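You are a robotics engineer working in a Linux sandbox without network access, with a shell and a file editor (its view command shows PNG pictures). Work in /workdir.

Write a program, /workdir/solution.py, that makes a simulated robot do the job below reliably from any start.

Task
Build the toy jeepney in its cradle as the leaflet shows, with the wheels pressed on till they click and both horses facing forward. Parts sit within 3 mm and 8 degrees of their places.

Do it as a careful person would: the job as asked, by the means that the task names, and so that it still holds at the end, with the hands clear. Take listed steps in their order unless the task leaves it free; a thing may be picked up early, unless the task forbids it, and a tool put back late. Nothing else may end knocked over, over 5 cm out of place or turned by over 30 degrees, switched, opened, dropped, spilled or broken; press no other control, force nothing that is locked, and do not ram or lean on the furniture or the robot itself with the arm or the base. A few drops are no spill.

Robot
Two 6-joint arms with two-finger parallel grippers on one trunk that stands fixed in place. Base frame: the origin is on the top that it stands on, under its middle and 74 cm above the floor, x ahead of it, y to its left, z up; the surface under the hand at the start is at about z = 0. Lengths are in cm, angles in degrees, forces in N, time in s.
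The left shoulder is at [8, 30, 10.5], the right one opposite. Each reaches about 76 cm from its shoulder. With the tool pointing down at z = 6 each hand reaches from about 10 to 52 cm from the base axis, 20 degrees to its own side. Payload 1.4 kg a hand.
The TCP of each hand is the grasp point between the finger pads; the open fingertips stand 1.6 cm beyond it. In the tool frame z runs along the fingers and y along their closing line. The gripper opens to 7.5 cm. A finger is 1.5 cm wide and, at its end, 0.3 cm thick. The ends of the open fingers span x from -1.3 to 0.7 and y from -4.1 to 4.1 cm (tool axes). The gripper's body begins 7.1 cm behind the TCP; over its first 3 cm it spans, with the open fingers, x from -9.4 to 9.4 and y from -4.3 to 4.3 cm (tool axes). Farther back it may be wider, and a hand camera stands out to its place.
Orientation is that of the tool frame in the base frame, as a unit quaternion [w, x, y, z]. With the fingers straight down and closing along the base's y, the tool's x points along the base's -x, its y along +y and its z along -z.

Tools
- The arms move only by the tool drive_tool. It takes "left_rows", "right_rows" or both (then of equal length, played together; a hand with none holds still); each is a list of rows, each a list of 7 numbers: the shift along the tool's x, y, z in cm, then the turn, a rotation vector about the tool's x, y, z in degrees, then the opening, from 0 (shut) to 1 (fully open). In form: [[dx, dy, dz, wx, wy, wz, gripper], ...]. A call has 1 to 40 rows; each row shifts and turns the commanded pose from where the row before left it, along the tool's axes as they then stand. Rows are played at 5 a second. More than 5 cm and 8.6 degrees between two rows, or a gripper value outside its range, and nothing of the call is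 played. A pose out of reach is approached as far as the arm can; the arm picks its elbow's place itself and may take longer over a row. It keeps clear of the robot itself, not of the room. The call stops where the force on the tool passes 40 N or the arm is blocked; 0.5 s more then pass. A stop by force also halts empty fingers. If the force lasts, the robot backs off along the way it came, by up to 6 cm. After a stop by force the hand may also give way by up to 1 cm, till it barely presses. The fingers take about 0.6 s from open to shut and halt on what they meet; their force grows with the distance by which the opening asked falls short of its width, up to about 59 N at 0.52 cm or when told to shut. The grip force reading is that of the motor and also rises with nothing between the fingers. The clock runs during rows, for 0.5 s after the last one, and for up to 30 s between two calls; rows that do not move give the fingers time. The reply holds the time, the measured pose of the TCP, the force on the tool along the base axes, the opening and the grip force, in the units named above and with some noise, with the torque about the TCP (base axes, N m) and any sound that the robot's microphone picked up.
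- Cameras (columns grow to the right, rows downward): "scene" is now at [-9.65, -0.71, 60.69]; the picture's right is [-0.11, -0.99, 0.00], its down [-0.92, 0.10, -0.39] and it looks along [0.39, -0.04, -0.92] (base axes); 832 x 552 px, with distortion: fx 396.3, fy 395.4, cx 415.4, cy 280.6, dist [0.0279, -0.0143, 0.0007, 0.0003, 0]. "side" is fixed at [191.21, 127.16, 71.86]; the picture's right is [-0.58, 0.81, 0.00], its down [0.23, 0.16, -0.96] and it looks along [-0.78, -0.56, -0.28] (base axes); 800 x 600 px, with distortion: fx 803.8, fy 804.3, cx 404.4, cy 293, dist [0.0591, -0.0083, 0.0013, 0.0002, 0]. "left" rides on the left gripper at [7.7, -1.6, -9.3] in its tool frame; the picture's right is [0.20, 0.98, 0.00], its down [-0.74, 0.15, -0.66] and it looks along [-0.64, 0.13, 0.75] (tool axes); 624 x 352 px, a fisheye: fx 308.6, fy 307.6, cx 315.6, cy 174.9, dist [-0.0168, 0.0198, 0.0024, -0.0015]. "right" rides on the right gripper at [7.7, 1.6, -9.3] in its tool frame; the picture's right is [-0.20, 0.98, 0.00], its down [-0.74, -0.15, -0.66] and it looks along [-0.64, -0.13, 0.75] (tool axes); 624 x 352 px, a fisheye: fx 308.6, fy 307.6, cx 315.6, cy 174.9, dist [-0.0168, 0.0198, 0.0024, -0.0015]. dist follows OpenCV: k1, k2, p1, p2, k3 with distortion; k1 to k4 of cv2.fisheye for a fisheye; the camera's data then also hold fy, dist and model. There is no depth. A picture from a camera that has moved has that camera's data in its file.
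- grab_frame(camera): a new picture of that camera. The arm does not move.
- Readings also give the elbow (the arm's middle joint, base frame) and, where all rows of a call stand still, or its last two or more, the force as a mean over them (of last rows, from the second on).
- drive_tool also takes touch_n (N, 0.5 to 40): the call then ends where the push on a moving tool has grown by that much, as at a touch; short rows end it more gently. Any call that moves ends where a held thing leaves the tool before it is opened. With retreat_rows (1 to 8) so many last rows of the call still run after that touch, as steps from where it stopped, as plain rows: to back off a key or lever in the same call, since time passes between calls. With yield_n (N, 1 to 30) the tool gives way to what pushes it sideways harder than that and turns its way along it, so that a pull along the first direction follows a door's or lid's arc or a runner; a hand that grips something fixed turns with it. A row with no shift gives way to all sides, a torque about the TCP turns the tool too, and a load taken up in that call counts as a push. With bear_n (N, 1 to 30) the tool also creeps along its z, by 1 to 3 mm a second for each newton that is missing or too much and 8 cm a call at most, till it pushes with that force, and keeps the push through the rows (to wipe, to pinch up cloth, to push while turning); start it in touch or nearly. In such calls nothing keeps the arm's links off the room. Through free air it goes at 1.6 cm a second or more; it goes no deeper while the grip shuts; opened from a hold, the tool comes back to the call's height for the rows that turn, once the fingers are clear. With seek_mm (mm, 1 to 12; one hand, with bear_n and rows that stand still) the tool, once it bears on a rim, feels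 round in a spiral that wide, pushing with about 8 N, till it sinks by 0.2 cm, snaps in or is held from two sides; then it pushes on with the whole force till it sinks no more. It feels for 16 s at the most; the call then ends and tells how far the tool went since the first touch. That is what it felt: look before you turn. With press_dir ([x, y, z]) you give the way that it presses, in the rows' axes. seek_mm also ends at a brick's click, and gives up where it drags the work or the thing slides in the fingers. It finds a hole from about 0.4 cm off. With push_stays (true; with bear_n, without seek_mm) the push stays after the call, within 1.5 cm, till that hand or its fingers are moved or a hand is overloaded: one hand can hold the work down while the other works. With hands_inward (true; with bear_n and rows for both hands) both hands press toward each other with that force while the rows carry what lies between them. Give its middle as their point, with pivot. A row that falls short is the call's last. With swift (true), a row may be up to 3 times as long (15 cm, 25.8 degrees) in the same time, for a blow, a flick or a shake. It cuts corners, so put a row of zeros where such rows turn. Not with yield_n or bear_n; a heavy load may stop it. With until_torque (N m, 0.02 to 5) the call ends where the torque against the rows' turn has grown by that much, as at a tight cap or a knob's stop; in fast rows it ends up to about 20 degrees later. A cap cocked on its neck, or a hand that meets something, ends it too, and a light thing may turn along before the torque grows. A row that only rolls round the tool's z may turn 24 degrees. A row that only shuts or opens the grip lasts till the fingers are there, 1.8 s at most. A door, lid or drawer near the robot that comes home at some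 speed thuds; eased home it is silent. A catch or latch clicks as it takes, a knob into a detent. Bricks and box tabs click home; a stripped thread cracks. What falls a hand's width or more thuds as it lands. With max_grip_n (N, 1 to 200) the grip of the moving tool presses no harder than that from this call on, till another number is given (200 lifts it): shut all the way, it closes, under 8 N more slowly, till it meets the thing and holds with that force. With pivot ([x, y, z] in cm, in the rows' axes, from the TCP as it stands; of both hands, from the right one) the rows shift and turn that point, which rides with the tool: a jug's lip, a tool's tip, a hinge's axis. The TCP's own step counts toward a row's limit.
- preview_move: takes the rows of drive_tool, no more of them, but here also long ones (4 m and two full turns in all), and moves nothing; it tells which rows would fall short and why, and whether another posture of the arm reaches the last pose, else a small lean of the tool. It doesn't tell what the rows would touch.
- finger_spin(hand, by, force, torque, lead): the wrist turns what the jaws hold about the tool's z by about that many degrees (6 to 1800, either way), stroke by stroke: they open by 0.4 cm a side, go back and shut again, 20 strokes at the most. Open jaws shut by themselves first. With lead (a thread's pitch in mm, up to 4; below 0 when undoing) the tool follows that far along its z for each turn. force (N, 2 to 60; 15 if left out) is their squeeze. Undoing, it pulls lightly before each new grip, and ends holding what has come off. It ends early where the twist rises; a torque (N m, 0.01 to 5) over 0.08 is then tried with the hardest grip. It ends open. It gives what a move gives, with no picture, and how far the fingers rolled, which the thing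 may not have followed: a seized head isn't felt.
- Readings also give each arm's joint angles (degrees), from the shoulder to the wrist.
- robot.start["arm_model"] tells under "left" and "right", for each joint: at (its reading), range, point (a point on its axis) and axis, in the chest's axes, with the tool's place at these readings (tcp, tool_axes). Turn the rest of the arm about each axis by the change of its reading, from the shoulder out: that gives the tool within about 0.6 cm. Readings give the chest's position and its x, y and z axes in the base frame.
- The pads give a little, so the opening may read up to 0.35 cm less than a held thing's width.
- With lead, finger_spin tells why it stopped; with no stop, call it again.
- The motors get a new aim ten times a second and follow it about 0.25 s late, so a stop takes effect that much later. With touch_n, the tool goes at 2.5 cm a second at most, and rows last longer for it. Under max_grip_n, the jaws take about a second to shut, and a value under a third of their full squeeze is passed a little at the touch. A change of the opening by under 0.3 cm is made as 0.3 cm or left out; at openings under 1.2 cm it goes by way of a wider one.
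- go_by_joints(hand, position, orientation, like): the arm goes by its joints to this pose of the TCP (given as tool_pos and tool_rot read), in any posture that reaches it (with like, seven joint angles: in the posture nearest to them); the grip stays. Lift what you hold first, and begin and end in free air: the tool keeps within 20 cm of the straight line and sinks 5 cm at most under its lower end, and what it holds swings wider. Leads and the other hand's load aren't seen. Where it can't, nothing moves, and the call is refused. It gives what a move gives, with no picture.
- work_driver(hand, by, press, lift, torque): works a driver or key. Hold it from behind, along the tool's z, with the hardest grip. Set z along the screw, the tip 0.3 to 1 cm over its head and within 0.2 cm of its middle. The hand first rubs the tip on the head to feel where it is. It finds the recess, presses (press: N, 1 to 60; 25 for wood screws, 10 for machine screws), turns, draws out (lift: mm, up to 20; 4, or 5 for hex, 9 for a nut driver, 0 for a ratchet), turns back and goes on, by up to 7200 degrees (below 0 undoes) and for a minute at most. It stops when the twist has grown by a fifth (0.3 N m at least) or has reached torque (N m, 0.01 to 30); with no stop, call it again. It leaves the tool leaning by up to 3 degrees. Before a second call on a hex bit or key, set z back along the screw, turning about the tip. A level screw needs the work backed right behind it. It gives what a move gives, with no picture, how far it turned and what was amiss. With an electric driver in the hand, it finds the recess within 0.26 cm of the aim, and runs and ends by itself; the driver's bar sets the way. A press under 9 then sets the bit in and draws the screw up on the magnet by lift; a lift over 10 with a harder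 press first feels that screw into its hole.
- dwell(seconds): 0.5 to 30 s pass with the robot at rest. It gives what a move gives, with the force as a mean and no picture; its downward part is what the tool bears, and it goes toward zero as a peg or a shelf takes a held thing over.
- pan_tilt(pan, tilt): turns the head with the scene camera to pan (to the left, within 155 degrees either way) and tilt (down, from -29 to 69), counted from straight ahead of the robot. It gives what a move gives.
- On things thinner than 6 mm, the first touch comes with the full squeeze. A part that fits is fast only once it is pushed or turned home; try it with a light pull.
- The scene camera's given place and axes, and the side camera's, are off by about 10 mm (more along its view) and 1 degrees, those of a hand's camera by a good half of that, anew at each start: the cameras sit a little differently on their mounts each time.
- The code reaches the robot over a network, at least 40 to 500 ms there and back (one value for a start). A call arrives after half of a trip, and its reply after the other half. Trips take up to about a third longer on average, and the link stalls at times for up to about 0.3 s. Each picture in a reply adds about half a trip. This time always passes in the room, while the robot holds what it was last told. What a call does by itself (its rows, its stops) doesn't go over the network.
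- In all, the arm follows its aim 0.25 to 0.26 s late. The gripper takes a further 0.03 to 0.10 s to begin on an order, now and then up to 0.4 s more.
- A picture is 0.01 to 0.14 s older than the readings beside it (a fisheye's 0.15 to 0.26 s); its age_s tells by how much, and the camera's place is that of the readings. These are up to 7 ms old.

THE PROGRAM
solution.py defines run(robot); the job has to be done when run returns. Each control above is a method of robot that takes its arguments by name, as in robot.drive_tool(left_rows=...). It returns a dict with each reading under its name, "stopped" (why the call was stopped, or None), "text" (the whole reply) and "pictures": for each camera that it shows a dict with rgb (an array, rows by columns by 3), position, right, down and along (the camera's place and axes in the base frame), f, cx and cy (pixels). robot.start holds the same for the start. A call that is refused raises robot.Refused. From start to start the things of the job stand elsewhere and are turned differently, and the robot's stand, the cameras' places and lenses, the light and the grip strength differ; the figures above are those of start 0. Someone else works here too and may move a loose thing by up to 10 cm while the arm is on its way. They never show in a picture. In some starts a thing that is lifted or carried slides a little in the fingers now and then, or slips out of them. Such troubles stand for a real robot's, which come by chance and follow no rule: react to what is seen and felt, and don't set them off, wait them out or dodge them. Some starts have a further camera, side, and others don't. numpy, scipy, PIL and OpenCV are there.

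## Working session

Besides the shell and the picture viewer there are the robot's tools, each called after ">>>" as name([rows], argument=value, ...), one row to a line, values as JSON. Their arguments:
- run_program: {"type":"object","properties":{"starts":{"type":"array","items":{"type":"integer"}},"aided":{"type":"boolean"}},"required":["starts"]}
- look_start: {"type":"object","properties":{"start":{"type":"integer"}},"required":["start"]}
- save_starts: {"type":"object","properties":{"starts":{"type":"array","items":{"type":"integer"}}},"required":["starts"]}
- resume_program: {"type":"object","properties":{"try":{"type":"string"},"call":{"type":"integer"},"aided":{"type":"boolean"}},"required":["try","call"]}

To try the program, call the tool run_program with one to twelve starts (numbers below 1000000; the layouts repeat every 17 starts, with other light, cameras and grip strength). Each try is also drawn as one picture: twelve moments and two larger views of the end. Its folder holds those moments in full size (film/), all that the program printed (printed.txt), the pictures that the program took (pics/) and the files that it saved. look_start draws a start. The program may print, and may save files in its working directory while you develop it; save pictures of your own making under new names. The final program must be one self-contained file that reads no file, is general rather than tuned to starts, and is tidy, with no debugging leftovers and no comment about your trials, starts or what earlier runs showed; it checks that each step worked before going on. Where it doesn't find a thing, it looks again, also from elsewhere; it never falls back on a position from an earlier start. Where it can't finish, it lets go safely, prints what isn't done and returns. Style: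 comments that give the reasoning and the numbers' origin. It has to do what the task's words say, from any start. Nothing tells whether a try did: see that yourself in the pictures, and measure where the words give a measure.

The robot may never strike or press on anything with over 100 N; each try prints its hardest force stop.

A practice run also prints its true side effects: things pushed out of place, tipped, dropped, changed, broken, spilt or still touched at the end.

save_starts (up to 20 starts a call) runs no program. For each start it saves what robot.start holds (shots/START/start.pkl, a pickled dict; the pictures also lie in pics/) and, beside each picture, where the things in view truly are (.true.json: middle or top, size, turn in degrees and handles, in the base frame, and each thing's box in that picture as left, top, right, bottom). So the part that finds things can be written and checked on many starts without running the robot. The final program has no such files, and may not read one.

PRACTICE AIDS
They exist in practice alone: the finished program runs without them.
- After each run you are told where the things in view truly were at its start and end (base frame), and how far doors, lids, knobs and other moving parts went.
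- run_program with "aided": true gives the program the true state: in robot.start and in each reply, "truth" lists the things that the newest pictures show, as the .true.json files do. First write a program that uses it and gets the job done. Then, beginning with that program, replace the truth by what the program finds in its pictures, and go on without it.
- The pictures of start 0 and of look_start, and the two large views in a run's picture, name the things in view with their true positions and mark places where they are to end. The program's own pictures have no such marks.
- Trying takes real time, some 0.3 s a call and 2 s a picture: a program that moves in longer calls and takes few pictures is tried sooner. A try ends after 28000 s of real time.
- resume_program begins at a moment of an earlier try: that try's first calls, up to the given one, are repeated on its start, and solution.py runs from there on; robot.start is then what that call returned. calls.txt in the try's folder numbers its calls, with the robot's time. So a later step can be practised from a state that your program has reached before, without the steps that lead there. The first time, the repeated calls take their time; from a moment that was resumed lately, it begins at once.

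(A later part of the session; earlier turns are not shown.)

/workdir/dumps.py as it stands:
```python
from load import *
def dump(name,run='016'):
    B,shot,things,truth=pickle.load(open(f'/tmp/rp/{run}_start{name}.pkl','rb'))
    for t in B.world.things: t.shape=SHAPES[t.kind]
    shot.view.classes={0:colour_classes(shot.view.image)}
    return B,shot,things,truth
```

```bash
cd /workdir; cat src/k_scout.py src/f_world.py
```

```text
# ----------------------------------------------------------------------------------------------
# Looking for things.
# ----------------------------------------------------------------------------------------------
FOLDED = np.array([-20, 88, 79, 0]) * DEG       # shoulder to swing, with the hand high and near its foot
IN_SLOT = spread((0.08, 0.08, 0.02), (1, 1, 2))


class Scout:
    """The arms, all the things, and the ways of finding out where these are."""

    def __init__(self, robot):
        self.world = World(robot.start)
        self.arms = {hand: Arm(robot, self.world, hand) for hand in self.world.hands.values()}
        self.left, self.right = self.arms.values()
        self.chassis = self.world.add("chassis")
        self.boards = {side: self.world.add(name + " board") for side, name in ((1, "left"), (-1, "right"))}
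        self.leaflet = self.world.add("leaflet")
        self.missing = {self.leaflet}       # not worth another search until they are needed
        self.loose = [self.world.add(kind) for kind in ("roof", "bonnet", "bench", "bench", "sign")]
        self.roof, self.bonnet, *self.benches, self.sign = self.loose
        # The sign's slot in the right board is empty.
        self.stock = {side: [] for side in SIDES}
        for side, board in self.boards.items():
            for kind, T, _ in board_slots(side)[:5 if side > 0 else 4]:
                self.stock[side].append(self.world.add(kind))
                self.stock[side][-1].put(board, T, IN_SLOT)

    def survey(self):
        """The left camera sweeps the table from high up, and all things are sought in its pictures.
        The fingers show in them too, open and nearly shut, which tells how the camera sits."""
        world, shots = self.world, []
        for arm in (self.right, self.left):
            with contextlib.suppress(Setback):
                arm.travel(np.r_[arm.q[0], FOLDED, arm.q[5]])
        for slew in (78, 56, 34, 12, -10, -32, -54, -72):
            with contextlib.suppress(Setback):
                self.left.travel(np.array([slew, -18, 84, 80, 10, 95]) * DEG, OPEN if slew > 20 else 1.2)
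            shots.append(self.left.shoot())
        for k in (2, 3, 1, 4):
            world.track(shots[k], self.left.hand)
        things = (self.chassis, *self.boards.values(), self.leaflet, *self.loose)
        sure = {thing: self.find_in(shots, thing) > 0.5 for thing in things}
        sure[self.sign] &= any(world.read_sign(shot, self.sign) for shot in shots if self.sign.known)
        for arm in self.arms.values():
            arm.to_present()
            arm.hand.parking = self.parking(arm)
        for thing in things:
            if not sure[thing] and thing not in self.missing:
                with contextlib.suppress(Setback):
                    self.search(thing, () if thing.known else shots)
        if self.chassis.known and not self.leaflet.known:
            with contextlib.suppress(Setback):
                self.find_in([self.view(apply(self.chassis.pose, (15, 0, 10)))], self.leaflet)

    def parking(self, arm):
        """A folded posture, to which the arm can swing freely, that points away from all the work.
        If there is room, the upper arm stands upright, lest its elbow be in the other arm's way."""
        q = np.array([np.r_[slew, FOLDED, 0] for slew in np.arange(-135, 136, 15) * DEG])
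        work = np.array([thing.pose[:3, 3] for thing in self.world.things if thing.known] +
                        [other.links.foot for other in self.arms if other is not arm.hand])
        away = cKDTree(work).query(arm.hand.links.forward(q)[0][:, :3, 3] * (1, 1, 0))[0]
        space = Space(self.world, arm.hand, OPEN)
        clear, now = space.clearance(q), np.abs(q[:, 0] - arm.q[0]).argmin()
        tightest = np.array([clear[min(k, now):max(k, now) + 1].min() for k in range(len(q))])
        folded = q[np.argmax(np.minimum(away, 35) + 10 * tightest - np.abs(q[:, 0]))]
        upright = folded + np.array([0, 22, -14, 0, 0, 0]) * DEG
        return upright if space.clearance(upright)[0] > 3.5 else folded

    def use(self, hand):
        """Gives the arm of that hand, with the other one out of its way."""
        for other in self.arms.values():
            if other.hand is not hand and np.abs(other.q - other.hand.parking).max() > 0.1:
                other.travel(other.hand.parking)
        return self.arms[hand]

    def find_in(self, shots, thing, near=None):
        """Seeks a thing afresh in these pictures, anywhere or near a place. Gives the score."""
        side = next((side for side, board in self.boards.items() if board is thing), 0)

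        def where(place):
            if self.chassis.known:      # the boards flank it, and the leaflet stands behind it
                x, y, _ = apply(inv(self.chassis.pose), [*place, 0])
                if side * y < 0 or (thing is self.leaflet and np.hypot(x - 30, y) > 25):
                    return False
            return near is None or np.linalg.norm(place - near[:2]) < 16
        # A board is sought together with its wheels and panel, which tell its ends apart.
        carried = [solid for part in self.world.things if part.holder is thing and part.kind in ("wheel", "panel")
                   for solid in moved(part.shape.solids, part.local)]
        # The bonnet is too squat to be knocked over: it tumbles only by a fall.
        turns = TUMBLED.get(thing.kind, ()) if thing.handled or thing is not self.bonnet else ()
        rests = [resting(thing.kind, turn) for turn in [(0, 0, 0), *turns]]
        score = self.world.find(thing, shots, rests, Shape(thing.shape.solids + carried), where)
        if score and thing is self.leaflet and self.chassis.known and (inv(self.chassis.pose) @ thing.pose)[0, 0] < 0.9:
            thing.local, score = None, 0        # it has to face the jeepney
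        if score and thing in self.loose and self.may_lean(thing):
            thing.loosen(spread((0.3, 0.3, 0.5), (8, 8, 2)))
        if score:
            self.world.track_in(shots, thing)
        for arm in self.arms.values():
            arm.to_present()
        return score

    def may_lean(self, thing):
        """A thing that seems to touch another may lie on it."""
        skin = apply(thing.pose, thing.shape.skin)
        return gaps(skin, np.zeros(len(skin)), self.world.bodies([thing])).min() < 0.5

    def vantage(self, place, without=(), eyes=(), facing=None):
        """An arm and a posture with a clear view of the place, from elsewhere than these `eyes`,
        and if possible of a face with the normal `facing`."""
        options, bodies = [], self.world.bodies(without)
        aim = np.array([0, -np.sin(12 * DEG), np.cos(12 * DEG)])      # the fingers fill the lower half
        for hand, arm in self.arms.items():
            slew = np.arctan2(*(place - hand.links.foot)[1::-1])
            q = np.array([(slew, 0, np.pi / 2, (90 - lean) * DEG, 0, roll * DEG)
                          for lean in (-25, -5, 15, 35, 55) for roll in (-100, -60, -25, 0, 25, 60, 100)])
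            cameras = np.tile(hand.links.forward(q)[0] @ hand.camera.local, (4, 1, 1))
            distance, sight = np.repeat([20, 25, 32, 42], len(q)), cameras[:, :3, :3] @ aim
            cameras[:, :3, 3] = place - distance[:, None] * sight
            q, room = hand.postures(cameras @ inv(hand.camera.local))
            clear = Space(self.world, hand, OPEN, other_parked=True).clearance(q)
            hidden = cast([(shape, shift(-place) @ T) for shape, T in bodies], -sight)[0] < distance
            cost = distance / 8 + 5 * (1 + sight[:, 2]) + 0.4 * np.abs(q - arm.q).sum(1) + 20 * hidden
            cost += sum(6 * ramp(sight @ unit(place - eye), 0.8, 1) for eye in eyes)
            cost += 2 * (arm is self.right) + 10 * (arm.load is not None)
            cost += 0 if facing is None else 10 * ramp(np.abs(sight @ facing), 0.65, 0.3)
            options += [(cost[k], len(options) + k, arm, q[k]) for k in np.flatnonzero((room > 0.05) & (clear > 2.5))]
        if not options:
            raise Setback("no view of the place")
        return min(options, key=lambda option: option[0])[2:]

    def view(self, place, without=(), eyes=(), facing=None):
        arm, q = self.vantage(place, without, eyes, facing)
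        self.use(arm.hand).travel(q, None if arm.load else OPEN)
        return arm.shoot()

    def study(self, shot, *things):
        """Follows the things and what holds them; tells for each whether it is where it should be.
        The fingers and the jeepney so far serve as landmarks, the clearest first, as a scrap of an edge
        may be taken for its neighbour. Loose things close by are checked too: they may have been moved."""
        world, found = self.world, {}
        if shot.width > 0.3:        # shut fingers hide each other's edges
            world.track(shot, shot.hand)
        asked = [link for thing in things for link in thing.chain if link.known]
        distance = {thing: np.linalg.norm(thing.pose[:3, 3] - shot.hand.camera.pose[:3, 3])
                    for thing in world.things if thing.known and thing not in asked}
        marks = [thing for thing in distance if self.chassis in thing.chain[:-1] and thing.kind != "horse" and distance[thing] < 28]
        for thing in sorted(marks + [self.chassis] * self.chassis.known, key=lambda thing: -world.clearness(shot, thing)):
            found[thing] = world.follow(shot, thing) if thing is self.chassis else world.track(shot, thing)
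        for thing in asked:
            if thing not in found:
                found[thing] = world.follow(shot, thing)
        for thing in distance:
            if thing.holder is None and thing not in (self.leaflet, self.chassis) and distance[thing] < 35:
                thing.lost = world.follow(shot, thing) is False and distance[thing] < 28
        trace("look", self, shot, things, found)
        return found

    def look(self, arm, *things):
        return self.study(arm.shoot(), *things)

    def shown(self, shot, places):
        """Which of the places a picture shows, from near enough to find a small part there."""
        shot.hand.stand_at(shot.q, shot.width)
        seen, scene = apply(inv(shot.hand.camera.pose), places), self.world.scene(shot.hand)
        self.arms[shot.hand].to_present()
        distance = np.linalg.norm(seen, axis=1)
        return shot.view.shows(shot.view.project(seen), 25) & (distance < 55) & (cast(scene, unit(seen))[0] > distance - 2)

    def keep_above(self, thing):
        """A lost thing may be anywhere within 10 cm. The arms rise above all that room; it is given."""
        top = 7.5 if thing in self.boards.values() else 4.5
        fence = [(Shape([rod((0, 0), thing.shape.radius + 10, 2, 0, top, ANY)]), shift(thing.pose[:3, 3] * (1, 1, 0)))]
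        for hand, arm in self.arms.items():
            space = Space(self.world, hand, OPEN)
            q = np.array([arm.q, *space.exits(arm.q)])
            centres, radii = arm_balls(hand, q, OPEN)
            free = np.array([gaps(balls, radii, fence).min() > 1 for balls in centres])
            if not free[0] and (free & (space.clearance(q) > 1)).any():
                arm.travel(q[np.argmax(free & (space.clearance(q) > 1))])
        return fence

    def search(self, thing, shots=()):
        """Seeks a thing that is lost, or not sure; `shots` have been searched for it in vain."""
        thing.lost = True
        with self.world.fence(self.keep_above(thing) if thing.placed else []):
            if not any(self.spotted(shot, thing) for shot in self.sweep(thing, shots)):
                self.missing.add(thing)

    def sweep(self, thing, shots):
        """Pictures of where the thing was, from two sides, then of what none has shown, nearest first."""
        grid = np.array([(x, y, 1.5) for x in range(-25, 71, 6) for y in range(-45, 96, 6)])
        places = grid[self.world.on_table(grid, -12)]
        start = apply(thing.pose, thing.shape.centre) if thing.placed else places.mean(0)
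        places = places[np.argsort(np.linalg.norm(places - start, axis=1))]
        unseen, eyes = np.ones(len(places), bool), []
        for shot in shots:
            unseen &= ~self.shown(shot, places)
        for k in range(16):
            place = start if k < 2 and thing.placed else places[unseen.argmax()]
            unseen &= np.linalg.norm(places - place, axis=1) > 1
            try:
                shot = self.view(place, eyes=eyes[-1:])
            except Setback:
                continue
            eyes.append(shot.hand.camera.pose[:3, 3])
            unseen &= ~self.shown(shot, places)
            unseen |= not unseen.any()
            yield shot

    def spotted(self, shot, thing):
        """Whether the picture shows a lost thing: in its slot after all, or else somewhere else."""
        self.study(shot, *thing.chain[-2:-1])
        if thing.holder is not None:
            thing.lost = False
            if thing.known and self.world.follow(shot, thing):
                return True
        return bool(self.find_in([shot], thing)) and self.confirm(thing, shot)

    def confirm(self, thing, shot):
        """A find counts if it was seen well and whole, or else if a look from elsewhere bears it out.
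        A sign has to be read: other yellow things look like it, and it may be upside down."""
        middle, eyes, is_sign = apply(thing.pose, thing.shape.centre), [shot.hand.camera.pose[:3, 3]], thing is self.sign
        corners = apply(inv(shot.hand.camera.pose) @ thing.pose, thing.shape.skin)
        whole = shot.view.shows(shot.view.project(corners), 10).all() and np.linalg.norm(middle - eyes[0]) < 30
        well_seen = whole and self.world.match(shot, thing).score > 0.62
        if well_seen and not self.may_lean(thing) and (not is_sign or self.world.read_sign(shot, thing)):
            return True
        second = self.view(middle, [thing], eyes, thing.pose[:3, 0] if is_sign else None)
        enough = 0.45 if thing in self.boards.values() else 0.7     # a board's edges are faint
        as_expected = self.study(second, thing)[thing] and self.world.match(second, thing).score > enough
        if as_expected or self.find_in([second], thing, middle):
            well_seen &= bool(self.world.track(shot, thing))
            if is_sign and not any(self.world.read_sign(picture, thing) for picture in (second, shot)):
                thing.lost = not (well_seen and thing.pose[2, 2] > 0.8)
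        for arm in self.arms.values():
            arm.to_present()
        return thing.known


# ----------------------------------------------------------------------------------------------
# The world: which things there are, finding them in pictures, and following them.
# ----------------------------------------------------------------------------------------------
Shot = collections.namedtuple("Shot", "hand q width view")

KEY_COLOUR = {"leaflet": PAPER, "chassis": BLACK, "left board": WOOD, "right board": WOOD, "roof": BLUE,
              "bonnet": RED, "bench": GREEN, "sign": CREAM, "wheel": BLACK, "panel": YELLOW, "windscreen": RED,
              "horse": GLINT}
LOOK_ALIKE_TURNED = ("bench", "sign", "panel", "windscreen")     # by half a turn about z
ON_TABLE = spread((2, 2, 0.03), (0.2, 0.2, 12))
MODEL_ERROR = np.diag(spread(0.015, 0.1) ** 2)      # what no number of pictures averages out
SIZE_ERROR = 0.04       # cm; blur swells or shrinks an outline, which passes for a change of distance
NUDGED = [spread((0.25, 0.25, 0.1), (1, 1, 2)), spread((1, 1, 0.3), (3, 3, 10))]
SLID = [spread((0.3, 0.02, 0.3), (0.5, 6, 0.5)), spread((0.8, 0.05, 0.8), (2, 20, 2))]
GOOD_SCORE = 0.35
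# Plain shapes fit on scraps of other things, so they have to fit better to count as found.
SCORE_TO_FIND = collections.defaultdict(lambda: 0.42, sign=0.62, bench=0.5, horse=0.5, leaflet=0.55)


def quaternion_pose(reading, name):
    return pose(Rotation.from_quat(np.roll(reading[name + "_tool_rot"], -1)).as_matrix(), reading[name + "_tool_pos"])


class World:
    def __init__(self, start):
        self.belief, self.things, self.hands, self.fenced_off = Belief(), [], {}, []
        for name in ("left", "right"):
            hand = self.hands[name] = Hand(self.belief, start["arm_model"][name])
            picture = start["pictures"][name]
            axes = Rotation.from_matrix(np.c_[picture["right"], picture["down"], picture["along"]]).as_matrix()
            hand.name, hand.tints = name, []
            View(picture, hand.tints)
            hand.camera = Thing(self.belief, "camera")
            hand.camera.put(hand, inv(quaternion_pose(start, name)) @ pose(axes, picture["position"]), spread(0.5, 0.6))
        self.fixtures = [(POLE, np.eye(4))] + [(FOOT, shift(hand.links.foot)) for hand in self.hands.values()]

    def add(self, kind):
        self.things.append(Thing(self.belief, kind))
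        return self.things[-1]

    def bodies(self, without=()):
        return self.fixtures + [(t.shape, t.pose) for t in self.things if t.known and t not in without]

    def obstacles(self, without=()):
        """A thing that is lost may well be about where it was, so that place is shunned too."""
        things = [t for t in self.things if t.placed and not any(link in without for link in t.chain)]
        return self.fixtures + self.fenced_off + [(t.shape, t.pose) for t in things]

    @contextlib.contextmanager
    def fence(self, bodies):
        """For a while, these count as obstacles too."""
        self.fenced_off = bodies
        try:
            yield
        finally:
            self.fenced_off = []

    def on_table(self, places, margin):
        """The table surely spans the outline round all that stands on it."""
        corners = np.vstack([apply(T, shape.skin) for shape, T in self.bodies()])
        outline = cv2.convexHull(corners[corners[:, 2] < 1.5, :2].astype(np.float32))
        return np.array([cv2.pointPolygonTest(outline, (float(x), float(y)), True) > margin for x, y, _ in places])

    def scene(self, hand, without=()):
        """All that the hand's camera may see, in its frame."""
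        to_camera, mount = inv(hand.camera.pose), inv(hand.camera.local)
        own = [(SLIDES, mount)] + [(hand.shape, mount)] * (hand not in without)
        return own + [(shape, to_camera @ T) for shape, T in self.bodies(without)]

    def match(self, shot, thing, more_doubt=0):
        shot.hand.stand_at(shot.q, shot.width)
        T, rows = self.belief.between(shot.hand.camera, thing)
        cov = self.belief.doubt(rows) + MODEL_ERROR + more_doubt
        sight = (thing.shape.centre - inv(T)[:3, 3]) * SIZE_ERROR / thing.shape.radius
        cov[:3, :3] += np.outer(sight, sight)
        scene = [(thing.shape, T)] + self.scene(shot.hand, [thing])
        match = Match(shot.view, scene, cov)
        match.rows, match.cov, match.scene = rows, cov, scene
        return match

    def track(self, shot, thing, match=None):
        """Corrects the belief by this picture. True if the thing is where it should be, False if
        it is not, None if the picture can't tell."""
        match = match or self.match(shot, thing)
        found = bool(match.score > GOOD_SCORE and match.surprise < 6)
        trace("track", self, shot, thing, match, found)
        if found:
            self.belief.learn(match.rows, match.cov, match.step, match.info)
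            return True
        # A board that has been moved still covers most of its old place; its long edges decide.
        if thing in self.hands.values() or not match.length:
            return None
        gone = match.length > 250 if thing.kind.endswith("board") else presence(shot.view, match.scene) < 0.5
        return False if gone else None

    def follow(self, shot, thing):
        """Tracks a thing that may have been nudged, or may have slid in the fingers. It takes a good
        view to make out that the chassis has moved in its cradle."""
        match = self.match(shot, thing)
        if match.length > 250 * (thing.kind == "chassis") and (match.score < 0.55 or match.surprise > 4):
            sigmas = SLID if isinstance(thing.holder, Hand) else NUDGED
            if thing.holder is None:        # on the table it stays level, and the cradle has little play
                sigmas = [sigma * (1, 1, 0, 0, 0, 1) for sigma in sigmas[:1 if thing.kind == "chassis" else 2]]
            other, sigma = max(((self.match(shot, thing, thing.noise(sigma)), sigma) for sigma in sigmas), key=lambda pair: pair[0].amount)
            if other.score > max(0.45, match.score + (0.12 if match.surprise < 4 else -0.02)) and other.amount > 0.9 * match.amount:
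                thing.loosen(sigma)
                match = None
        return self.track(shot, thing, match)

    def clearness(self, shot, thing):
        """The length (px) of the thing's edges that the picture should show."""
        shot.hand.stand_at(shot.q, shot.width)
        scene = [(thing.shape, inv(shot.hand.camera.pose) @ thing.pose)] + self.scene(shot.hand, [thing])
        return Edges(shot.view, scene, 3, most=60).length

    def track_in(self, shots, thing):
        """Tracks a thing through the clearest of these pictures."""
        for shot in sorted(shots, key=lambda shot: -self.clearness(shot, thing))[:4]:
            self.track(shot, thing)

    def read_sign(self, shot, sign):
        """Whether the sign's word can be read; if it stands on its head, the belief is set right."""
        shot.hand.stand_at(shot.q, shot.width)
        upright, inverted = lettering(shot.view, inv(shot.hand.camera.pose) @ sign.pose)
        legible = max(upright, inverted) > 0.62 and abs(upright - inverted) > 0.1
        trace("read", upright, inverted)
        if legible and inverted > upright:
            sign.turn(pose(rot([np.pi, 0, 0]), 2 * sign.shape.centre))
        return legible

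    def blobs(self, shot, thing):
        """Patches of the thing's colour that nothing known accounts for: (merit, place on the table)."""
        hand, view, stride = shot.hand, shot.view, 2
        hand.stand_at(shot.q, shot.width)
        camera, classes = hand.camera.pose, view.classes[0][::stride, ::stride]
        colour = KEY_COLOUR[thing.kind]
        mask = classes[..., colour] > 150
        if colour in (YELLOW, CREAM):
            mask &= classes[..., colour] > classes[..., WOOD]
        pixels = np.c_[columns, rows] * stride
        rays = view.rays(pixels)
        down = -(rays @ camera[2, :3])
        distance = (camera[2, 3] - thing.shape.centre[2]) / np.maximum(down, 1e-3)
        places = apply(camera, rays * distance[:, None])
        keep = np.flatnonzero(view.shows(pixels) & (np.linalg.norm(places[:, :2] - (25, 20), axis=1) < 85))
        expected = cast(self.scene(hand, [thing]), rays[keep])[2]
        taken = keep[(expected != TABLE) & ((expected != WOOD) | (colour in (WOOD, GLINT)))]
        known = np.zeros(mask.shape, np.uint8)      # with a rim, since known things are a little off
        known[rows[taken], columns[taken]] = 1
        keep = keep[cv2.dilate(known, np.ones((3, 3)))[rows[keep], columns[keep]] == 0]
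        mask = np.zeros(mask.shape, np.uint8)
        mask[rows[keep], columns[keep]] = 1
        labels = cv2.connectedComponents(cv2.dilate(mask, np.ones((3, 3))))[1][rows[keep], columns[keep]]
        sides = np.sort(thing.shape.hi.max(0) - thing.shape.lo.min(0))
        for label in np.flatnonzero(np.bincount(labels) > 5):
            i = keep[labels == label]
            share = (distance[i] ** 2).sum() * (stride / view.focal[0]) ** 2 / (sides[1] * sides[2])
            if 0.08 < share < 2.5:
                yield np.sqrt(len(i)) * min(share, 0.8, 0.8 / share), np.median(places[i, :2], axis=0)

    def fit_at(self, shot, thing, shape, place, rests):
        """The best match for a thing that lies near `place` in one of these ways, turned anyhow."""
        shot.hand.stand_at(shot.q, shot.width)
        others, rng, tries = self.scene(shot.hand, [thing]), np.random.default_rng(0), []
        (camera, by_camera), loose = shot.hand.camera.locate(), max(0.8, shape.radius / 5)
        for rest in rests:
            half_turn, turned = thing.kind in LOOK_ALIKE_TURNED and rest[2, 2] > 0.9, []
            for yaw in np.arange(0, 180 if half_turn else 360, 30) * DEG:
                T = flat(*place, yaw) @ rest
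                own = adjoint(pose(T[:3, :3].T))
                cov = own @ np.diag(spread((loose, loose, 0.1), (1, 1, 12)) ** 2) @ own.T
                cov += self.belief.doubt(adjoint(inv(T) @ camera) @ by_camera)
                step, merit, _ = rough_step(shot.view, [(shape, inv(camera) @ T)] + others, cov, rng)
                turned.append((merit, inv(camera) @ T @ twist(step), cov, rest))
            tries += sorted(turned, key=lambda t: -t[0])[:4]
        matches = []
        for _, T, cov, rest in tries:
            match = Match(shot.view, [(shape, T)] + others, cov / 3)
            T = camera @ match.pose @ inv(rest)
            eye, middle = camera[:3, 3], camera[:3] @ match.pose @ [*shape.centre, 1]
            middle = eye + (middle - eye) * (eye[2] - apply(rest, shape.centre)[2]) / (eye[2] - middle[2])
            match.shot, match.lying = shot, flat(*middle[:2], yaw_of(T)) @ rest
            matches.append(match)
        return max(matches, key=lambda match: match.evidence)

    def find(self, thing, shots, rests, shape=None, where=None):
        """Searches the pictures for a thing that lies on the table, at places that `where` allows.
        Gives the score of the find, or 0."""
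        thing.lost = True
        blobs = [(merit, k, place) for k, shot in enumerate(shots) for merit, place in self.blobs(shot, thing)
                 if where is None or where(place)]
        matches = []
        for _, k, place in sorted(blobs, key=lambda blob: -blob[0])[:8]:
            matches.append(self.fit_at(shots[k], thing, shape or thing.shape, place, rests))
            trace("fit", self, shots[k], thing, matches[-1], place)
            if sum(match.score > 0.5 for match in matches) > 1:
                break
        matches = [match for match in matches if match.score > SCORE_TO_FIND[thing.kind] and match.evidence > 1]
        best = max(matches, key=lambda match: match.evidence, default=None)
        if best is None:
            return 0
        thing.put(None, best.lying, ON_TABLE)
        best.shot.hand.stand_at(best.shot.q, best.shot.width)
        T, rows = self.belief.between(best.shot.hand.camera, thing)
        cov, info = self.belief.doubt(rows) + MODEL_ERROR, best.info / 4
        step = np.linalg.solve(np.linalg.inv(cov) + info, info @ untwist(inv(T) @ best.pose))
        self.belief.learn(rows, cov, step, info)
        return best.score
```

```bash
cd /workdir; cat replay.py dumps.py ov.py | head -150; ls runs/018_start134 | head; ls runs/018_start134 | wc -l; du -sh runs
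```

```text
# overlays of looks: ov.py run n1 n2 ... [x=scale] [c=x,y,w,h] [raw] [cols=3]
from load import *
a=sys.argv[2:]; o=dict(x.split('=') for x in a if '=' in x); run=glob.glob(f'/workdir/runs/*{sys.argv[1]}')[-1]; ims=[]; ns=[x for x in a if x.isdigit()]
sc=float(o.get('x',1)); crop=eval(o['c']) if 'c' in o else None
for n in ns:
    im,lens,scene=pickle.load(open(f'{run}/o{int(n):04d}.pkl','rb')); lens.image=im
    ims.append(draw(None,Shot(None,None,None,lens),sc,crop,float(o.get('g',.75)),[] if 'raw' in a else [(Shape(s),T) for s,T in scene]))
mont(ims,int(o.get('cols',3)),ns)
calls.txt
ck_0.pkl
ck_1.pkl
ck_10.pkl
ck_11.pkl
ck_12.pkl
ck_13.pkl
ck_14.pkl
ck_2.pkl
ck_3.pkl
171
7.2G	runscat: replay.py: No such file or directory
cat: dumps.py: No such file or directory
```

```bash
cd /workdir; cat src/c_vision.py src/e_belief.py
```

```text
# ----------------------------------------------------------------------------------------------
# Pictures. A thing's pose is found by laying the edges of its shape on those in a hand camera's
# picture. A "scene" is a list of (shape, pose in the camera's frame), the thing sought first.
# ----------------------------------------------------------------------------------------------
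QUARTER_TURN = np.array([[0.0, 1], [-1, 0]])
IMAGE_CIRCLE = 325      # px; the fisheye's picture is black outside this radius
TABLE_TINT = np.array([0.895, 1, 0.905])     # the pale green of the table, with no colour cast


def ramp(x, zero, one):
    return np.clip((x - zero) / (one - zero), 0, 1)


def colour_classes(image):
    """How well each pixel suits each colour class, for a picture with the table at 200."""
    image = cv2.GaussianBlur(image, (0, 0), 0.6) + 4
    hue, sat, val = cv2.split(cv2.cvtColor(image, cv2.COLOR_RGB2HSV))

    def near(centre, inner, outer):
        return ramp(np.abs((hue - centre + 180) % 360 - 180), outer, inner)
    dark = ramp(val, 135, 85) * ramp(sat * val, 32, 18)
    classes = {TABLE: near(120, 45, 70) * ramp(sat, 0.5, 0.35) * ramp(val, 45, 90),
               BLACK: dark, FINGER: dark, LIGHT: 1 - dark, ANY: np.full_like(val, 0.5),
               CHROME: 0.25 + 0.45 * ramp(val, 60, 130) * ramp(sat, 0.5, 0.25),
               WOOD: np.maximum(near(34, 7, 16) * ramp(sat, 0.22, 0.38) * ramp(val, 25, 50) * ramp(sat, 0.95, 0.75),
                                near(40, 16, 26) * ramp(sat, 0.35, 0.5) * ramp(val, 12, 24) * ramp(val, 70, 50)),   # in the shade
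               RED: near(2, 12, 22) * ramp(sat, 0.25, 0.45) * ramp(val, 25, 50),
               YELLOW: near(44, 9, 16) * ramp(sat, 0.3, 0.55) * ramp(val, 35, 70),
               DECAL: near(22, 28, 36) * ramp(sat, 0.45, 0.7) * ramp(val, 25, 50),
               BLUE: near(222, 20, 35) * ramp(sat, 0.15, 0.35) * ramp(val, 15, 35),
               GREEN: near(135, 25, 40) * ramp(sat, 0.3, 0.48) * ramp(val, 10, 24),
               PAPER: near(30, 45, 70) * ramp(sat, 0.36, 0.26) * ramp(val, 85, 120)}
    # The sign is yellow, but its face pales under the lamps and turns olive in the shade.
    # Blurred edges of wood give thin stripes of such colours too.
    faded = np.maximum(near(49, 7, 14) * ramp(sat, 0.1, 0.16) * ramp(val, 150, 200),
                       near(56, 9, 17) * ramp(sat, 0.28, 0.42) * ramp(val, 35, 70))
    classes[CREAM] = np.maximum(classes[YELLOW], cv2.morphologyEx(faded, cv2.MORPH_OPEN, np.ones((3, 3))))
    # Chrome on the table mirrors the table. It shows only by differing from the table round it.
    weight = classes[TABLE][..., None] ** 4 + np.float32(1e-3)
    around = cv2.blur(image * weight, (65, 65)) / cv2.blur(weight, (65, 65))[..., None]
    odd = 0.85 * ramp(np.linalg.norm(image - around, axis=2) / np.linalg.norm(around, axis=2), 0.08, 0.2)
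    classes[GLINT], classes[BARE] = 0.15 + odd, classes[TABLE] * (1 - odd)
    return (255 * np.stack([classes[c] for c in sorted(classes)], -1)).astype(np.uint8)


class Lens:
    def __init__(self, picture):
        self.size = np.array(picture["rgb"].shape[1::-1])
        self.focal, self.centre = np.array([picture["f"], picture["fy"]]), np.array([picture["cx"], picture["cy"]])
        self.stretch = np.r_[np.asarray(picture["dist"])[::-1], 1]

    def project(self, P):
        r = np.hypot(P[..., 0], P[..., 1]) + 1e-9
        angle = np.arctan2(r, P[..., 2])
        return (angle * np.polyval(self.stretch, angle ** 2) / r)[..., None] * P[..., :2] * self.focal + self.centre

    def rays(self, pixels):
        u = (pixels - self.centre) / self.focal
        angle = r = np.linalg.norm(u, axis=-1) + 1e-9
        for _ in range(3):
            angle = r / np.polyval(self.stretch, angle ** 2)
        return np.concatenate([u * (np.sin(angle) / r)[..., None], np.cos(angle)[..., None]], -1)

    def shows(self, pixels, margin=5):
        return ((pixels > margin) & (pixels < self.size - 1 - margin)).all(-1) & \
               (np.linalg.norm(pixels - self.centre, axis=-1) < IMAGE_CIRCLE + 5 - margin)

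    def flow(self, T, P):
        """How the pixels of a body's points P move with a small step of its pose T."""
        seen = apply(T, P)
        shifts = np.stack([self.project(seen + 1e-3 * axis) - self.project(seen) for axis in T[:3, :3].T], -1) * 1e3
        return np.concatenate([shifts, np.cross(P[:, None], shifts)], -1)


class View(Lens):
    """A picture whose colour cast and exposure have been set right by the table. A camera keeps its
    cast, so `tints` gathers the table's colour in all its pictures."""

    def __init__(self, picture, tints):
        super().__init__(picture)
        spots = cv2.GaussianBlur(picture["rgb"], (0, 0), 2)[::4, ::4].reshape(-1, 3) + 1.0
        pixels = np.stack(np.meshgrid(*(np.arange(0, n, 4) for n in self.size)), -1).reshape(-1, 2)
        rays = self.rays(pixels) @ np.array([picture["right"], picture["down"], picture["along"]])
        x, y, _ = (picture["position"] + rays * picture["position"][2] / np.maximum(-rays[:, 2:], 1e-3)).T
        # Right in front of the robot, what is pale and lit is table or paper; the table is greener.
        pale = spots[(abs(x - 25) < 20) & (abs(y) < 45) & (spots.min(1) > 0.7 * spots.max(1)) & (abs(spots[:, 1] - 170) < 80)]
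        if len(pale) > 1000:
            lit = (pale / pale[:, 1:2])[pale[:, 1] >= np.percentile(pale[:, 1], 40)]
            tints.append(np.median(lit[lit.sum(1) <= np.median(lit.sum(1))], axis=0))
        balance = TABLE_TINT / np.median(tints or [TABLE_TINT], axis=0)
        red, green, blue = (spots * balance).T
        table = green[(green > 1.03 * np.maximum(red, blue)) & (green < 1.3 * red) & (green > 70)]
        gain = np.clip(200 / np.percentile(table, 80), 0.75, 1.35) if len(table) > 100 else 1
        self.image = (picture["rgb"] * gain * balance).astype(np.float32)
        self.classes = {0: colour_classes(self.image)}

    def suits(self, pixels, colours, blur=0):
        if blur not in self.classes:
            self.classes[blur] = cv2.blur(self.classes[0], (2 * blur + 1, 2 * blur + 1))
        x, y = np.moveaxis(np.clip(pixels + 0.5, 0, self.size - 1).astype(int), -1, 0)
        return self.classes[blur][y, x, colours] / np.float32(255)

    def colours(self, pixels):
        return cv2.remap(self.image, pixels.astype(np.float32), None, cv2.INTER_LINEAR,
                         borderMode=cv2.BORDER_REPLICATE)


def cast(scene, rays):
    """For each ray: distance, index in the scene, colour class and normal of what it meets."""
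    n = len(rays)
    depth, who, colour, normal = np.full(n, 1e3), np.full(n, -1), np.full(n, TABLE), np.zeros((n, 3))
    for index, (shape, T) in enumerate(scene):
        centre = apply(T, shape.centre)
        along = rays @ centre
        i = np.flatnonzero((centre @ centre - along ** 2 < shape.radius ** 2) & (along > -shape.radius))
        if len(i):
            d, face = shape.cast(inv(T)[:3, 3], rays[i] @ T[:3, :3])
            nearer = d < depth[i]
            i, face = i[nearer], face[nearer]
            depth[i], who[i], colour[i] = d[nearer], index, shape.colour[face]
            normal[i] = shape.normal[face] @ T[:3, :3].T
    return depth, who, colour, normal


class Edges:
    """Points on the edges of a scene's first thing that should show, about `gap` pixels apart."""

    def __init__(self, lens, scene, gap, most=400):
        shape, T = scene[0]
        facing = shape.normal @ inv(T)[:3, 3] > shape.offset
        one, other = facing[shape.face1], facing[shape.face2]
        shown = np.where(shape.smooth, one != other, one | other)
        A, B = apply(T, shape.a[shown]), apply(T, shape.b[shown])
        ends = np.r_[0, np.cumsum(np.linalg.norm(unit(A) - unit(B), axis=1) * lens.focal[0])]
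        gap = max(gap, ends[-1] / (3 * most))
        marks = np.arange(gap / 2, ends[-1], gap)
        k = np.searchsorted(ends, marks) - 1
        P = A[k] + (B - A)[k] * ((marks - ends[k]) / np.diff(ends)[k])[:, None]
        pixels = lens.project(P)
        normal = unit(lens.project(P + 0.01 * unit(B - A)[k]) - pixels) @ QUARTER_TURN
        keep = lens.shows(pixels) & (P[:, 2] > 1)
        P, pixels, normal = P[keep], pixels[keep], normal[keep]

        # Rays just either side tell whether an edge is hidden, and which colours meet at it.
        def beside(offset):
            hits = cast(scene, lens.rays(np.vstack([pixels - offset * normal, pixels + offset * normal])))
            return (h.reshape(2, len(pixels), *h.shape[1:]) for h in hits)
        depth, who, colour, face = beside(0.7)
        distance = np.linalg.norm(P, axis=1)
        slack = 0.2 + distance / 200
        own = (who == 0) & (np.abs(depth - distance) < slack)
        step = (colour[0] != colour[1]) | ((face[0] * face[1]).sum(1) < 0.8) | (np.ptp(depth, axis=0) > 2 * slack)
        keep = own.any(0) & (depth.min(0) > distance - slack) & step
        self.points, pixels, normal, colour = apply(inv(T), P[keep]), pixels[keep], normal[keep], colour[:, keep]

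        # Creases may not show at all, thin stripes blur and chrome takes any colour: they count less.
        _, _, farther, _ = beside(2.5)
        self.plain = colour[0] != colour[1]
        broad = (farther == colour).all(0) & ~np.isin(colour, (CHROME, ANY)).any(0)
        self.trust = np.where(self.plain, np.where(broad, 1, 0.35), 0.12)
        self.length = self.trust.sum() * gap
        colour[(colour == TABLE) & (colour[::-1] == FINGER)] = LIGHT    # the room may be behind a finger
        if (shape.colour == CHROME).all():
            glints = (colour == CHROME) & (colour[::-1] == TABLE)
            colour[glints], colour[glints[::-1]] = GLINT, BARE
        self.pixels, self.normal, self.colour = pixels, normal, colour
        self.flow = lens.flow(T, self.points)
        self.across = np.einsum("na,nak->nk", self.normal, self.flow)

    def doubt(self, cov):
        """How far (px) the edges may be off for this covariance of the pose."""
        return np.sqrt(np.einsum("nak,kl,nal->", self.flow, cov, self.flow) / len(self.flow))

    def find(self, view, reach):
        """For each point, the offset (px) and quality (0..1) of the best edge within `reach`."""
        offsets = np.arange(-reach - 1.5, reach + 1.6, 0.5)
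        line = self.pixels[:, None] + offsets[:, None] * self.normal[:, None]
        profile = sum(view.colours(line + side * (self.normal @ QUARTER_TURN)[:, None]) for side in (-1.5, 0, 1.5)) / 3
        change = profile[:, 4:] - profile[:, :-4] + profile[:, 3:-1] - profile[:, 1:-3]
        strength = np.linalg.norm(change, axis=2) / 1.5
        before, here, after = strength[:, :-2], strength[:, 1:-1], strength[:, 2:]
        offsets, line = offsets[3:-3], line[:, 3:-3]
        peak = offsets + 0.25 * (before - after) / np.minimum(before - 2 * here + after, -1e-6)
        quality = ((here >= before) & (here > after)) / (1 + ((10 + 0.06 * profile[:, 3:-3].mean(2)) / (here + 1e-6)) ** 2)

        # The right colours have to lie on the right sides, and black is darker than all else.
        (aa, ab), (ba, bb) = [[view.suits(line + side * self.normal[:, None], colour[:, None])
                               for side in (-2, 2)] for colour in self.colour]
        quality *= (0.1 + np.sqrt(aa * bb)) * np.where(aa - ab + bb - ba < -0.1, 0.1, 1)
        dark = np.isin(self.colour, (BLACK, FINGER)).astype(int)
        quality *= np.where((dark[0] - dark[1])[:, None] * change[:, 1:-1].sum(2) < 0, 0.1, 1)
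        best = np.arange(len(line)), (quality * np.exp(-(offsets / reach) ** 2)).argmax(1)
        return np.clip(peak[best], -reach, reach), quality[best]


def presence(view, scene):
    """The share of the first thing's pixels that look more like it than like what is behind it.
    This needs no sharp edges. It is a half if too little shows to tell: chrome takes any colour,
    and in the hand's shadow all colours may be as dark as black."""
    shape, T = scene[0]
    P = apply(T, shape.centre + (shape.hi.max(0) - shape.centre) * np.random.default_rng(0).uniform(-0.9, 0.9, (400, 3)))
    P = P[view.shows(view.project(P)) & (P[:, 2] > 1)]
    (_, who, own, _), behind = cast(scene, unit(P)), cast(scene[1:], unit(P))[2]
    if len(P) < 60:
        return 0.5
    pixels = view.project(P)
    telling = (view.colours(pixels[None])[0].max(1) > 35) | (own == BLACK) | np.isin(behind, (BLACK, FINGER))
    use = (who == 0) & (own != behind) & ~np.isin(own, (CHROME, ANY)) & telling
    rival = view.suits(pixels, np.where(behind == TABLE, BARE, behind))
    return np.mean((view.suits(pixels, own) > np.maximum(rival - 0.1, 0.3))[use]) if use.sum() >= 60 else 0.5


def lettering(view, T):
    """How well the face of a sign at T shows its word upright, and how well upside down.
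    The word is 4.4 by 0.65 cm and is compared at 20 px a cm."""
    ink = cv2.putText(np.zeros((60, 400), np.uint8), "PALENGKE", (8, 52), cv2.FONT_HERSHEY_SIMPLEX, 2, 255, 8)
    x, y, w, h = cv2.boundingRect(ink)
    word = np.pad(cv2.resize(ink[y:y + h, x:x + w], (88, 13), interpolation=cv2.INTER_AREA), 3)
    word, face = cv2.GaussianBlur(word.astype(np.float32), (0, 0), 1.2), np.sign(inv(T)[0, 3])
    grid = np.stack(np.meshgrid(face * np.arange(-52, 53), np.arange(40, 11, -1)), -1) / 20
    dark = -view.colours(view.project(apply(T, np.insert(grid, 0, 0.33 * face, axis=2))))[..., 1]
    return [cv2.matchTemplate(np.rot90(dark, k).copy(), word, cv2.TM_CCOEFF_NORMED).max() for k in (0, 2)]


def rough_step(view, scene, cov, rng):
    """Searches within `cov` for the step that best brings the colours to their sides of the edges.
    Gives the step, its merit (0..1) and the width (px) of the edges that were used."""
    edges = Edges(view, scene, 3, most=130)
    use = edges.plain
    if use.sum() < 6:
        return np.zeros(6), 0, 0
    pixels, normal, flow, (inner, outer) = edges.pixels[use], edges.normal[use], edges.flow[use], edges.colour[:, use]
    blur = int(np.clip(min(edges.doubt(cov) / 3, pixels.std(0).mean() / 5), 1, 5))
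    mean, spread, stiffness = np.zeros(6), 2 * cov, np.linalg.inv(cov)
    for count in (400, 150, 150, 150, 150):
        steps = np.vstack([mean, mean + rng.standard_normal((count, 6)) @ np.linalg.cholesky(spread).T])
        moved = pixels + (steps @ flow.reshape(-1, 6).T).reshape(len(steps), -1, 2)
        merit = (view.suits(moved - (blur + 0.5) * normal, inner, blur) *
                 view.suits(moved + (blur + 0.5) * normal, outer, blur)) @ edges.trust[use] / edges.trust[use].sum()
        best = steps[np.argsort(0.001 * ((steps @ stiffness) * steps).sum(1) - merit)[:20]]
        mean, spread = best.mean(0), 0.8 * np.cov(best.T) + 0.2 * spread
    return best[0], merit.max(), blur


class Match:
    """The pose of a scene's first thing, which is expected there within the covariance `cov`."""
    LEAST = 10          # edge points needed to say anything
    EDGE_ERROR = 0.6    # px; neighbouring points share their errors, so at most 40 count in full

    def __init__(self, view, scene, cov):
        (shape, start), others = scene[0], scene[1:]
        self.pose, self.score, self.length = start, 0, 0
        edges = Edges(view, scene, 3)
        if len(edges.pixels) < self.LEAST:
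            return
        doubt, rng, scale = edges.doubt(cov), np.random.default_rng(0), 1
        if edges.length < 15 + 4 * doubt:       # a scrap of a thing fits in too many places
            return
        while doubt * scale > 2.5:
            step, _, blur = rough_step(view, [(shape, self.pose)] + others, cov * scale ** 2, rng)
            self.pose, scale = self.pose @ twist(step), min(scale / 3, 1.5 * blur / doubt)

        # Rounded edges and errors of the shapes come to about 0.5 mm, which is a pixel at 14 cm.
        stiffness = np.linalg.inv(cov)
        coarse = np.clip(14 / np.median(np.linalg.norm(apply(start, edges.points), axis=1)), 1, 2)
        for reach in coarse * np.array((5, 3.5, 2.5) if doubt > 1.2 else (3.5, 2.5)):
            if self.pose is not start:
                edges = Edges(view, [(shape, self.pose)] + others, 3)
            if len(edges.pixels) < self.LEAST:
                return
            offset, quality = edges.find(view, reach)
            weight = quality * np.sqrt(edges.trust)
            weight *= min(1, 40 / (weight.sum() + 1e-9)) / (coarse * self.EDGE_ERROR) ** 2
            so_far, step = untwist(inv(start) @ self.pose), np.zeros(6)
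            for _ in range(5):
                robust = weight / (1 + (3 * (offset - edges.across @ step) / reach) ** 2) ** 2
                self.info = (edges.across.T * robust) @ edges.across
                step = np.linalg.solve(self.info + stiffness, edges.across.T @ (robust * offset) - stiffness @ so_far)
            self.pose = self.pose @ twist(step)
        fits = quality * np.exp(-((offset - edges.across @ step) / coarse) ** 2 / 2)
        self.step = untwist(inv(start) @ self.pose)
        self.surprise = np.sqrt(self.step @ stiffness @ self.step)      # in standard deviations
        self.score = np.average(fits, weights=edges.trust)
        self.length = edges.length

    @property
    def evidence(self):
        """Edges that are laid anywhere on a busy picture score up to about 0.25."""
        return (self.score - 0.25) * np.sqrt(self.length)

    @property
    def amount(self):
        """How much of the picture it explains. A wrong pose may score well by hiding most of its edges."""
        return (self.score - 0.25) * self.length


# ----------------------------------------------------------------------------------------------
# Belief. One Kalman filter holds the arms' errors and the poses of all things. So every picture
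# also calibrates the arm, and the doubt about "this part, seen from that slot" is always known.
# ----------------------------------------------------------------------------------------------
def spread(cm, degrees):
    return np.r_[np.broadcast_to(cm, 3), np.broadcast_to(degrees, 3) * DEG]


class Belief:
    SIZE = 200

    def __init__(self):
        self.cov, self.members, self.used = np.zeros((self.SIZE, self.SIZE)), [], 0

    def enrol(self, member, count):
        self.members.append(member)
        self.used += count
        return slice(self.used - count, self.used)

    def rewrite(self, slot, rows, noise):
        """The errors in `slot` become `rows` times the present errors, plus fresh noise."""
        self.cov[slot] = rows @ self.cov
        self.cov[:, slot] = self.cov @ rows.T
        self.cov[slot, slot] += noise

    def between(self, a, b):
        """The pose of b in the frame of a, and how it depends on the errors."""
        (A, by_a), (B, by_b) = a.locate(), b.locate()
        T = inv(A) @ B
        return T, by_b - adjoint(inv(T)) @ by_a

    def doubt(self, rows):
        return rows @ self.cov @ rows.T

    def learn(self, rows, cov, step, info):
        """Takes in a fit that began with covariance `cov`, made `step` and brought `info`."""
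        gain = self.cov @ rows.T
        change = gain @ np.linalg.solve(cov, step)
        self.cov -= gain @ np.linalg.solve(np.eye(len(step)) + info @ cov, info) @ gain.T
        self.cov = (self.cov + self.cov.T) / 2
        for member in self.members:
            member.nudge(change[member.slot])


class Thing:
    """A body whose pose is reckoned in its holder's frame: table (None), hand or other thing."""

    def __init__(self, belief, kind):
        self.belief, self.kind, self.shape = belief, kind, SHAPES.get(kind)
        self.slot = belief.enrol(self, 6)
        self.holder, self.local, self.lost, self.handled = None, None, False, False

    @property
    def chain(self):
        """The things that carry it, from the table or hand on, and then itself."""
        return [*self.holder.chain, self] if isinstance(self.holder, Thing) else [self]

    @property
    def placed(self):
        """It has a pose, even if only the one where it was last seen."""
        return self.chain[0].local is not None

    @property
    def known(self):
        return self.placed and not any(link.lost for link in self.chain)

    @property
    def pose(self):
        return self.local if self.holder is None else self.holder.pose @ self.local

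    @property
    def tumbled(self):
        return bool(self.pose[2, 2] < 0.8)

    def locate(self):
        T, rows = (np.eye(4), np.zeros((6, Belief.SIZE))) if self.holder is None else self.holder.locate()
        rows = adjoint(inv(self.local)) @ rows
        rows[:, self.slot] += np.eye(6)
        return T @ self.local, rows

    def nudge(self, step):
        if self.local is not None:
            self.local = self.local @ twist(step)

    def noise(self, sigma):
        """The covariance, in its own axes, for these deviations along its holder's axes.
        A thing in a hand turns about the pads."""
        turn = adjoint(inv(self.local) @ shift(PAD if isinstance(self.holder, Hand) else self.local[:3, 3]))
        return turn @ np.diag(sigma ** 2) @ turn.T

    def put(self, holder, local, sigma):
        """Forgets what was known and starts afresh."""
        self.holder, self.local, self.lost = holder, local, False
        self.belief.rewrite(self.slot, np.zeros((6, Belief.SIZE)), self.noise(sigma))

    def hand_to(self, holder, sigma):
        """Changes the holder; the thing stays where it is, within `sigma`."""
        self.local, rows = self.locate() if holder is None else self.belief.between(holder, self)
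        self.holder = holder
        self.belief.rewrite(self.slot, rows, self.noise(sigma))

    def gripped_by(self, hand, grip, sigma):
        """The pads centre the thing and turn it into line with them; the rest of its pose stays."""
        kept, (T, rows) = np.array([1, 0, 1, 0, 1, 0]), self.belief.between(hand, self)
        off = untwist(shift(-PAD) @ T @ grip @ shift(PAD))
        self.holder, self.local, self.handled = hand, shift(PAD) @ twist(kept * off) @ shift(-PAD) @ inv(grip), True
        rows = adjoint(inv(self.local) @ shift(PAD)) @ np.diag(kept) @ adjoint(shift(-PAD) @ T) @ rows
        self.belief.rewrite(self.slot, rows, self.noise(sigma))

    def turn(self, T):
        """It is where it was thought to be, but turned in a way that its outline doesn't show."""
        self.local = self.local @ T
        self.belief.rewrite(self.slot, adjoint(inv(T)) @ np.eye(Belief.SIZE)[self.slot], 0)

    def fall(self):
        """It has left the fingers and lies somewhere below them."""
        T = self.pose
        self.holder, self.local, self.lost = None, shift(-apply(T, self.shape.a)[:, 2].min() * UP) @ T, True

    def loosen(self, sigma):
        self.belief.cov[self.slot, self.slot] += self.noise(sigma)


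class Hand:
    """Where the fingers truly are, given the joint readings. The errors are those of the joints'
    zeros, their sag under gravity, the arm's foot, and a rest that changes with the posture."""
    DRIFT = spread(0.08, 0.2)
    MASSES = np.array([1.3, 1.0, 0.7, 0.8]) * 0.098     # upper arm, forearm, wrist, hand; N m per cm

    def __init__(self, belief, model):
        self.belief, self.links = belief, Linkage(model)
        self.slot = belief.enrol(self, 24)
        self.errors, self.q, self.width = np.zeros(24), None, None
        zero, sag = np.full(6, 2.0 * DEG), np.array([0, 0.1, 0.15, 0.6, 0.6, 0.6]) * DEG
        belief.cov[self.slot, self.slot] = np.diag(np.r_[zero, sag, spread(0.2, 0.3), self.DRIFT] ** 2)

    def nudge(self, step):
        self.errors += step

    def stand_at(self, q, width):
        if self.q is not None and q is not self.q:
            kept = 0.98 * np.exp(-np.linalg.norm(q - self.q) / 0.5)
            drift = slice(self.slot.stop - 6, self.slot.stop)
            self.errors[18:] *= kept
            self.belief.rewrite(drift, kept * np.eye(Belief.SIZE)[drift], np.diag(self.DRIFT ** 2) * (1 - kept ** 2))
        self.q, self.width = q, width

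    def torques(self, q):
        T, joints, _ = self.links.forward(q + 1e-4 * np.eye(7, 6, -1))
        heights = np.c_[(joints[:, :2, 2] + joints[:, 1:3, 2]) / 2, joints[:, 3, 2], (T @ [1, 0, -9, 1])[:, 2]]
        return (heights[0] - heights[1:]) @ self.MASSES * 1e4

    def bias(self, q):
        return self.errors[:6] + self.errors[6:12] * self.torques(q)

    def pose_at(self, q):
        return twist(self.errors[12:18]) @ self.links.forward(q + self.bias(q))[0][0] @ twist(self.errors[18:])

    def postures(self, T):
        """Joint readings and their room for many true tool poses; good to a few millimetres."""
        return self.links.inverse(inv(twist(self.errors[12:18])) @ T, self.bias(self.q))

    def posture(self, T):
        """The same for one pose, but exact."""
        q, T = self.q, inv(twist(self.errors[12:18])) @ T @ inv(twist(self.errors[18:]))
        for _ in range(3):
            (q,), (room,) = self.links.inverse(T, self.bias(q))
        return q, room

    @property
    def pose(self):
        return self.pose_at(self.q)

    @property
    def shape(self):
        return hand_shape(round(self.width, 2))

    def locate(self):
        T, by_joint = self.pose, self.links.jacobian(self.q + self.bias(self.q))
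        rows = np.zeros((6, Belief.SIZE))
        rows[:, self.slot] = np.c_[by_joint, by_joint * self.torques(self.q), adjoint(inv(T)), np.eye(6)]
        return T, rows
```

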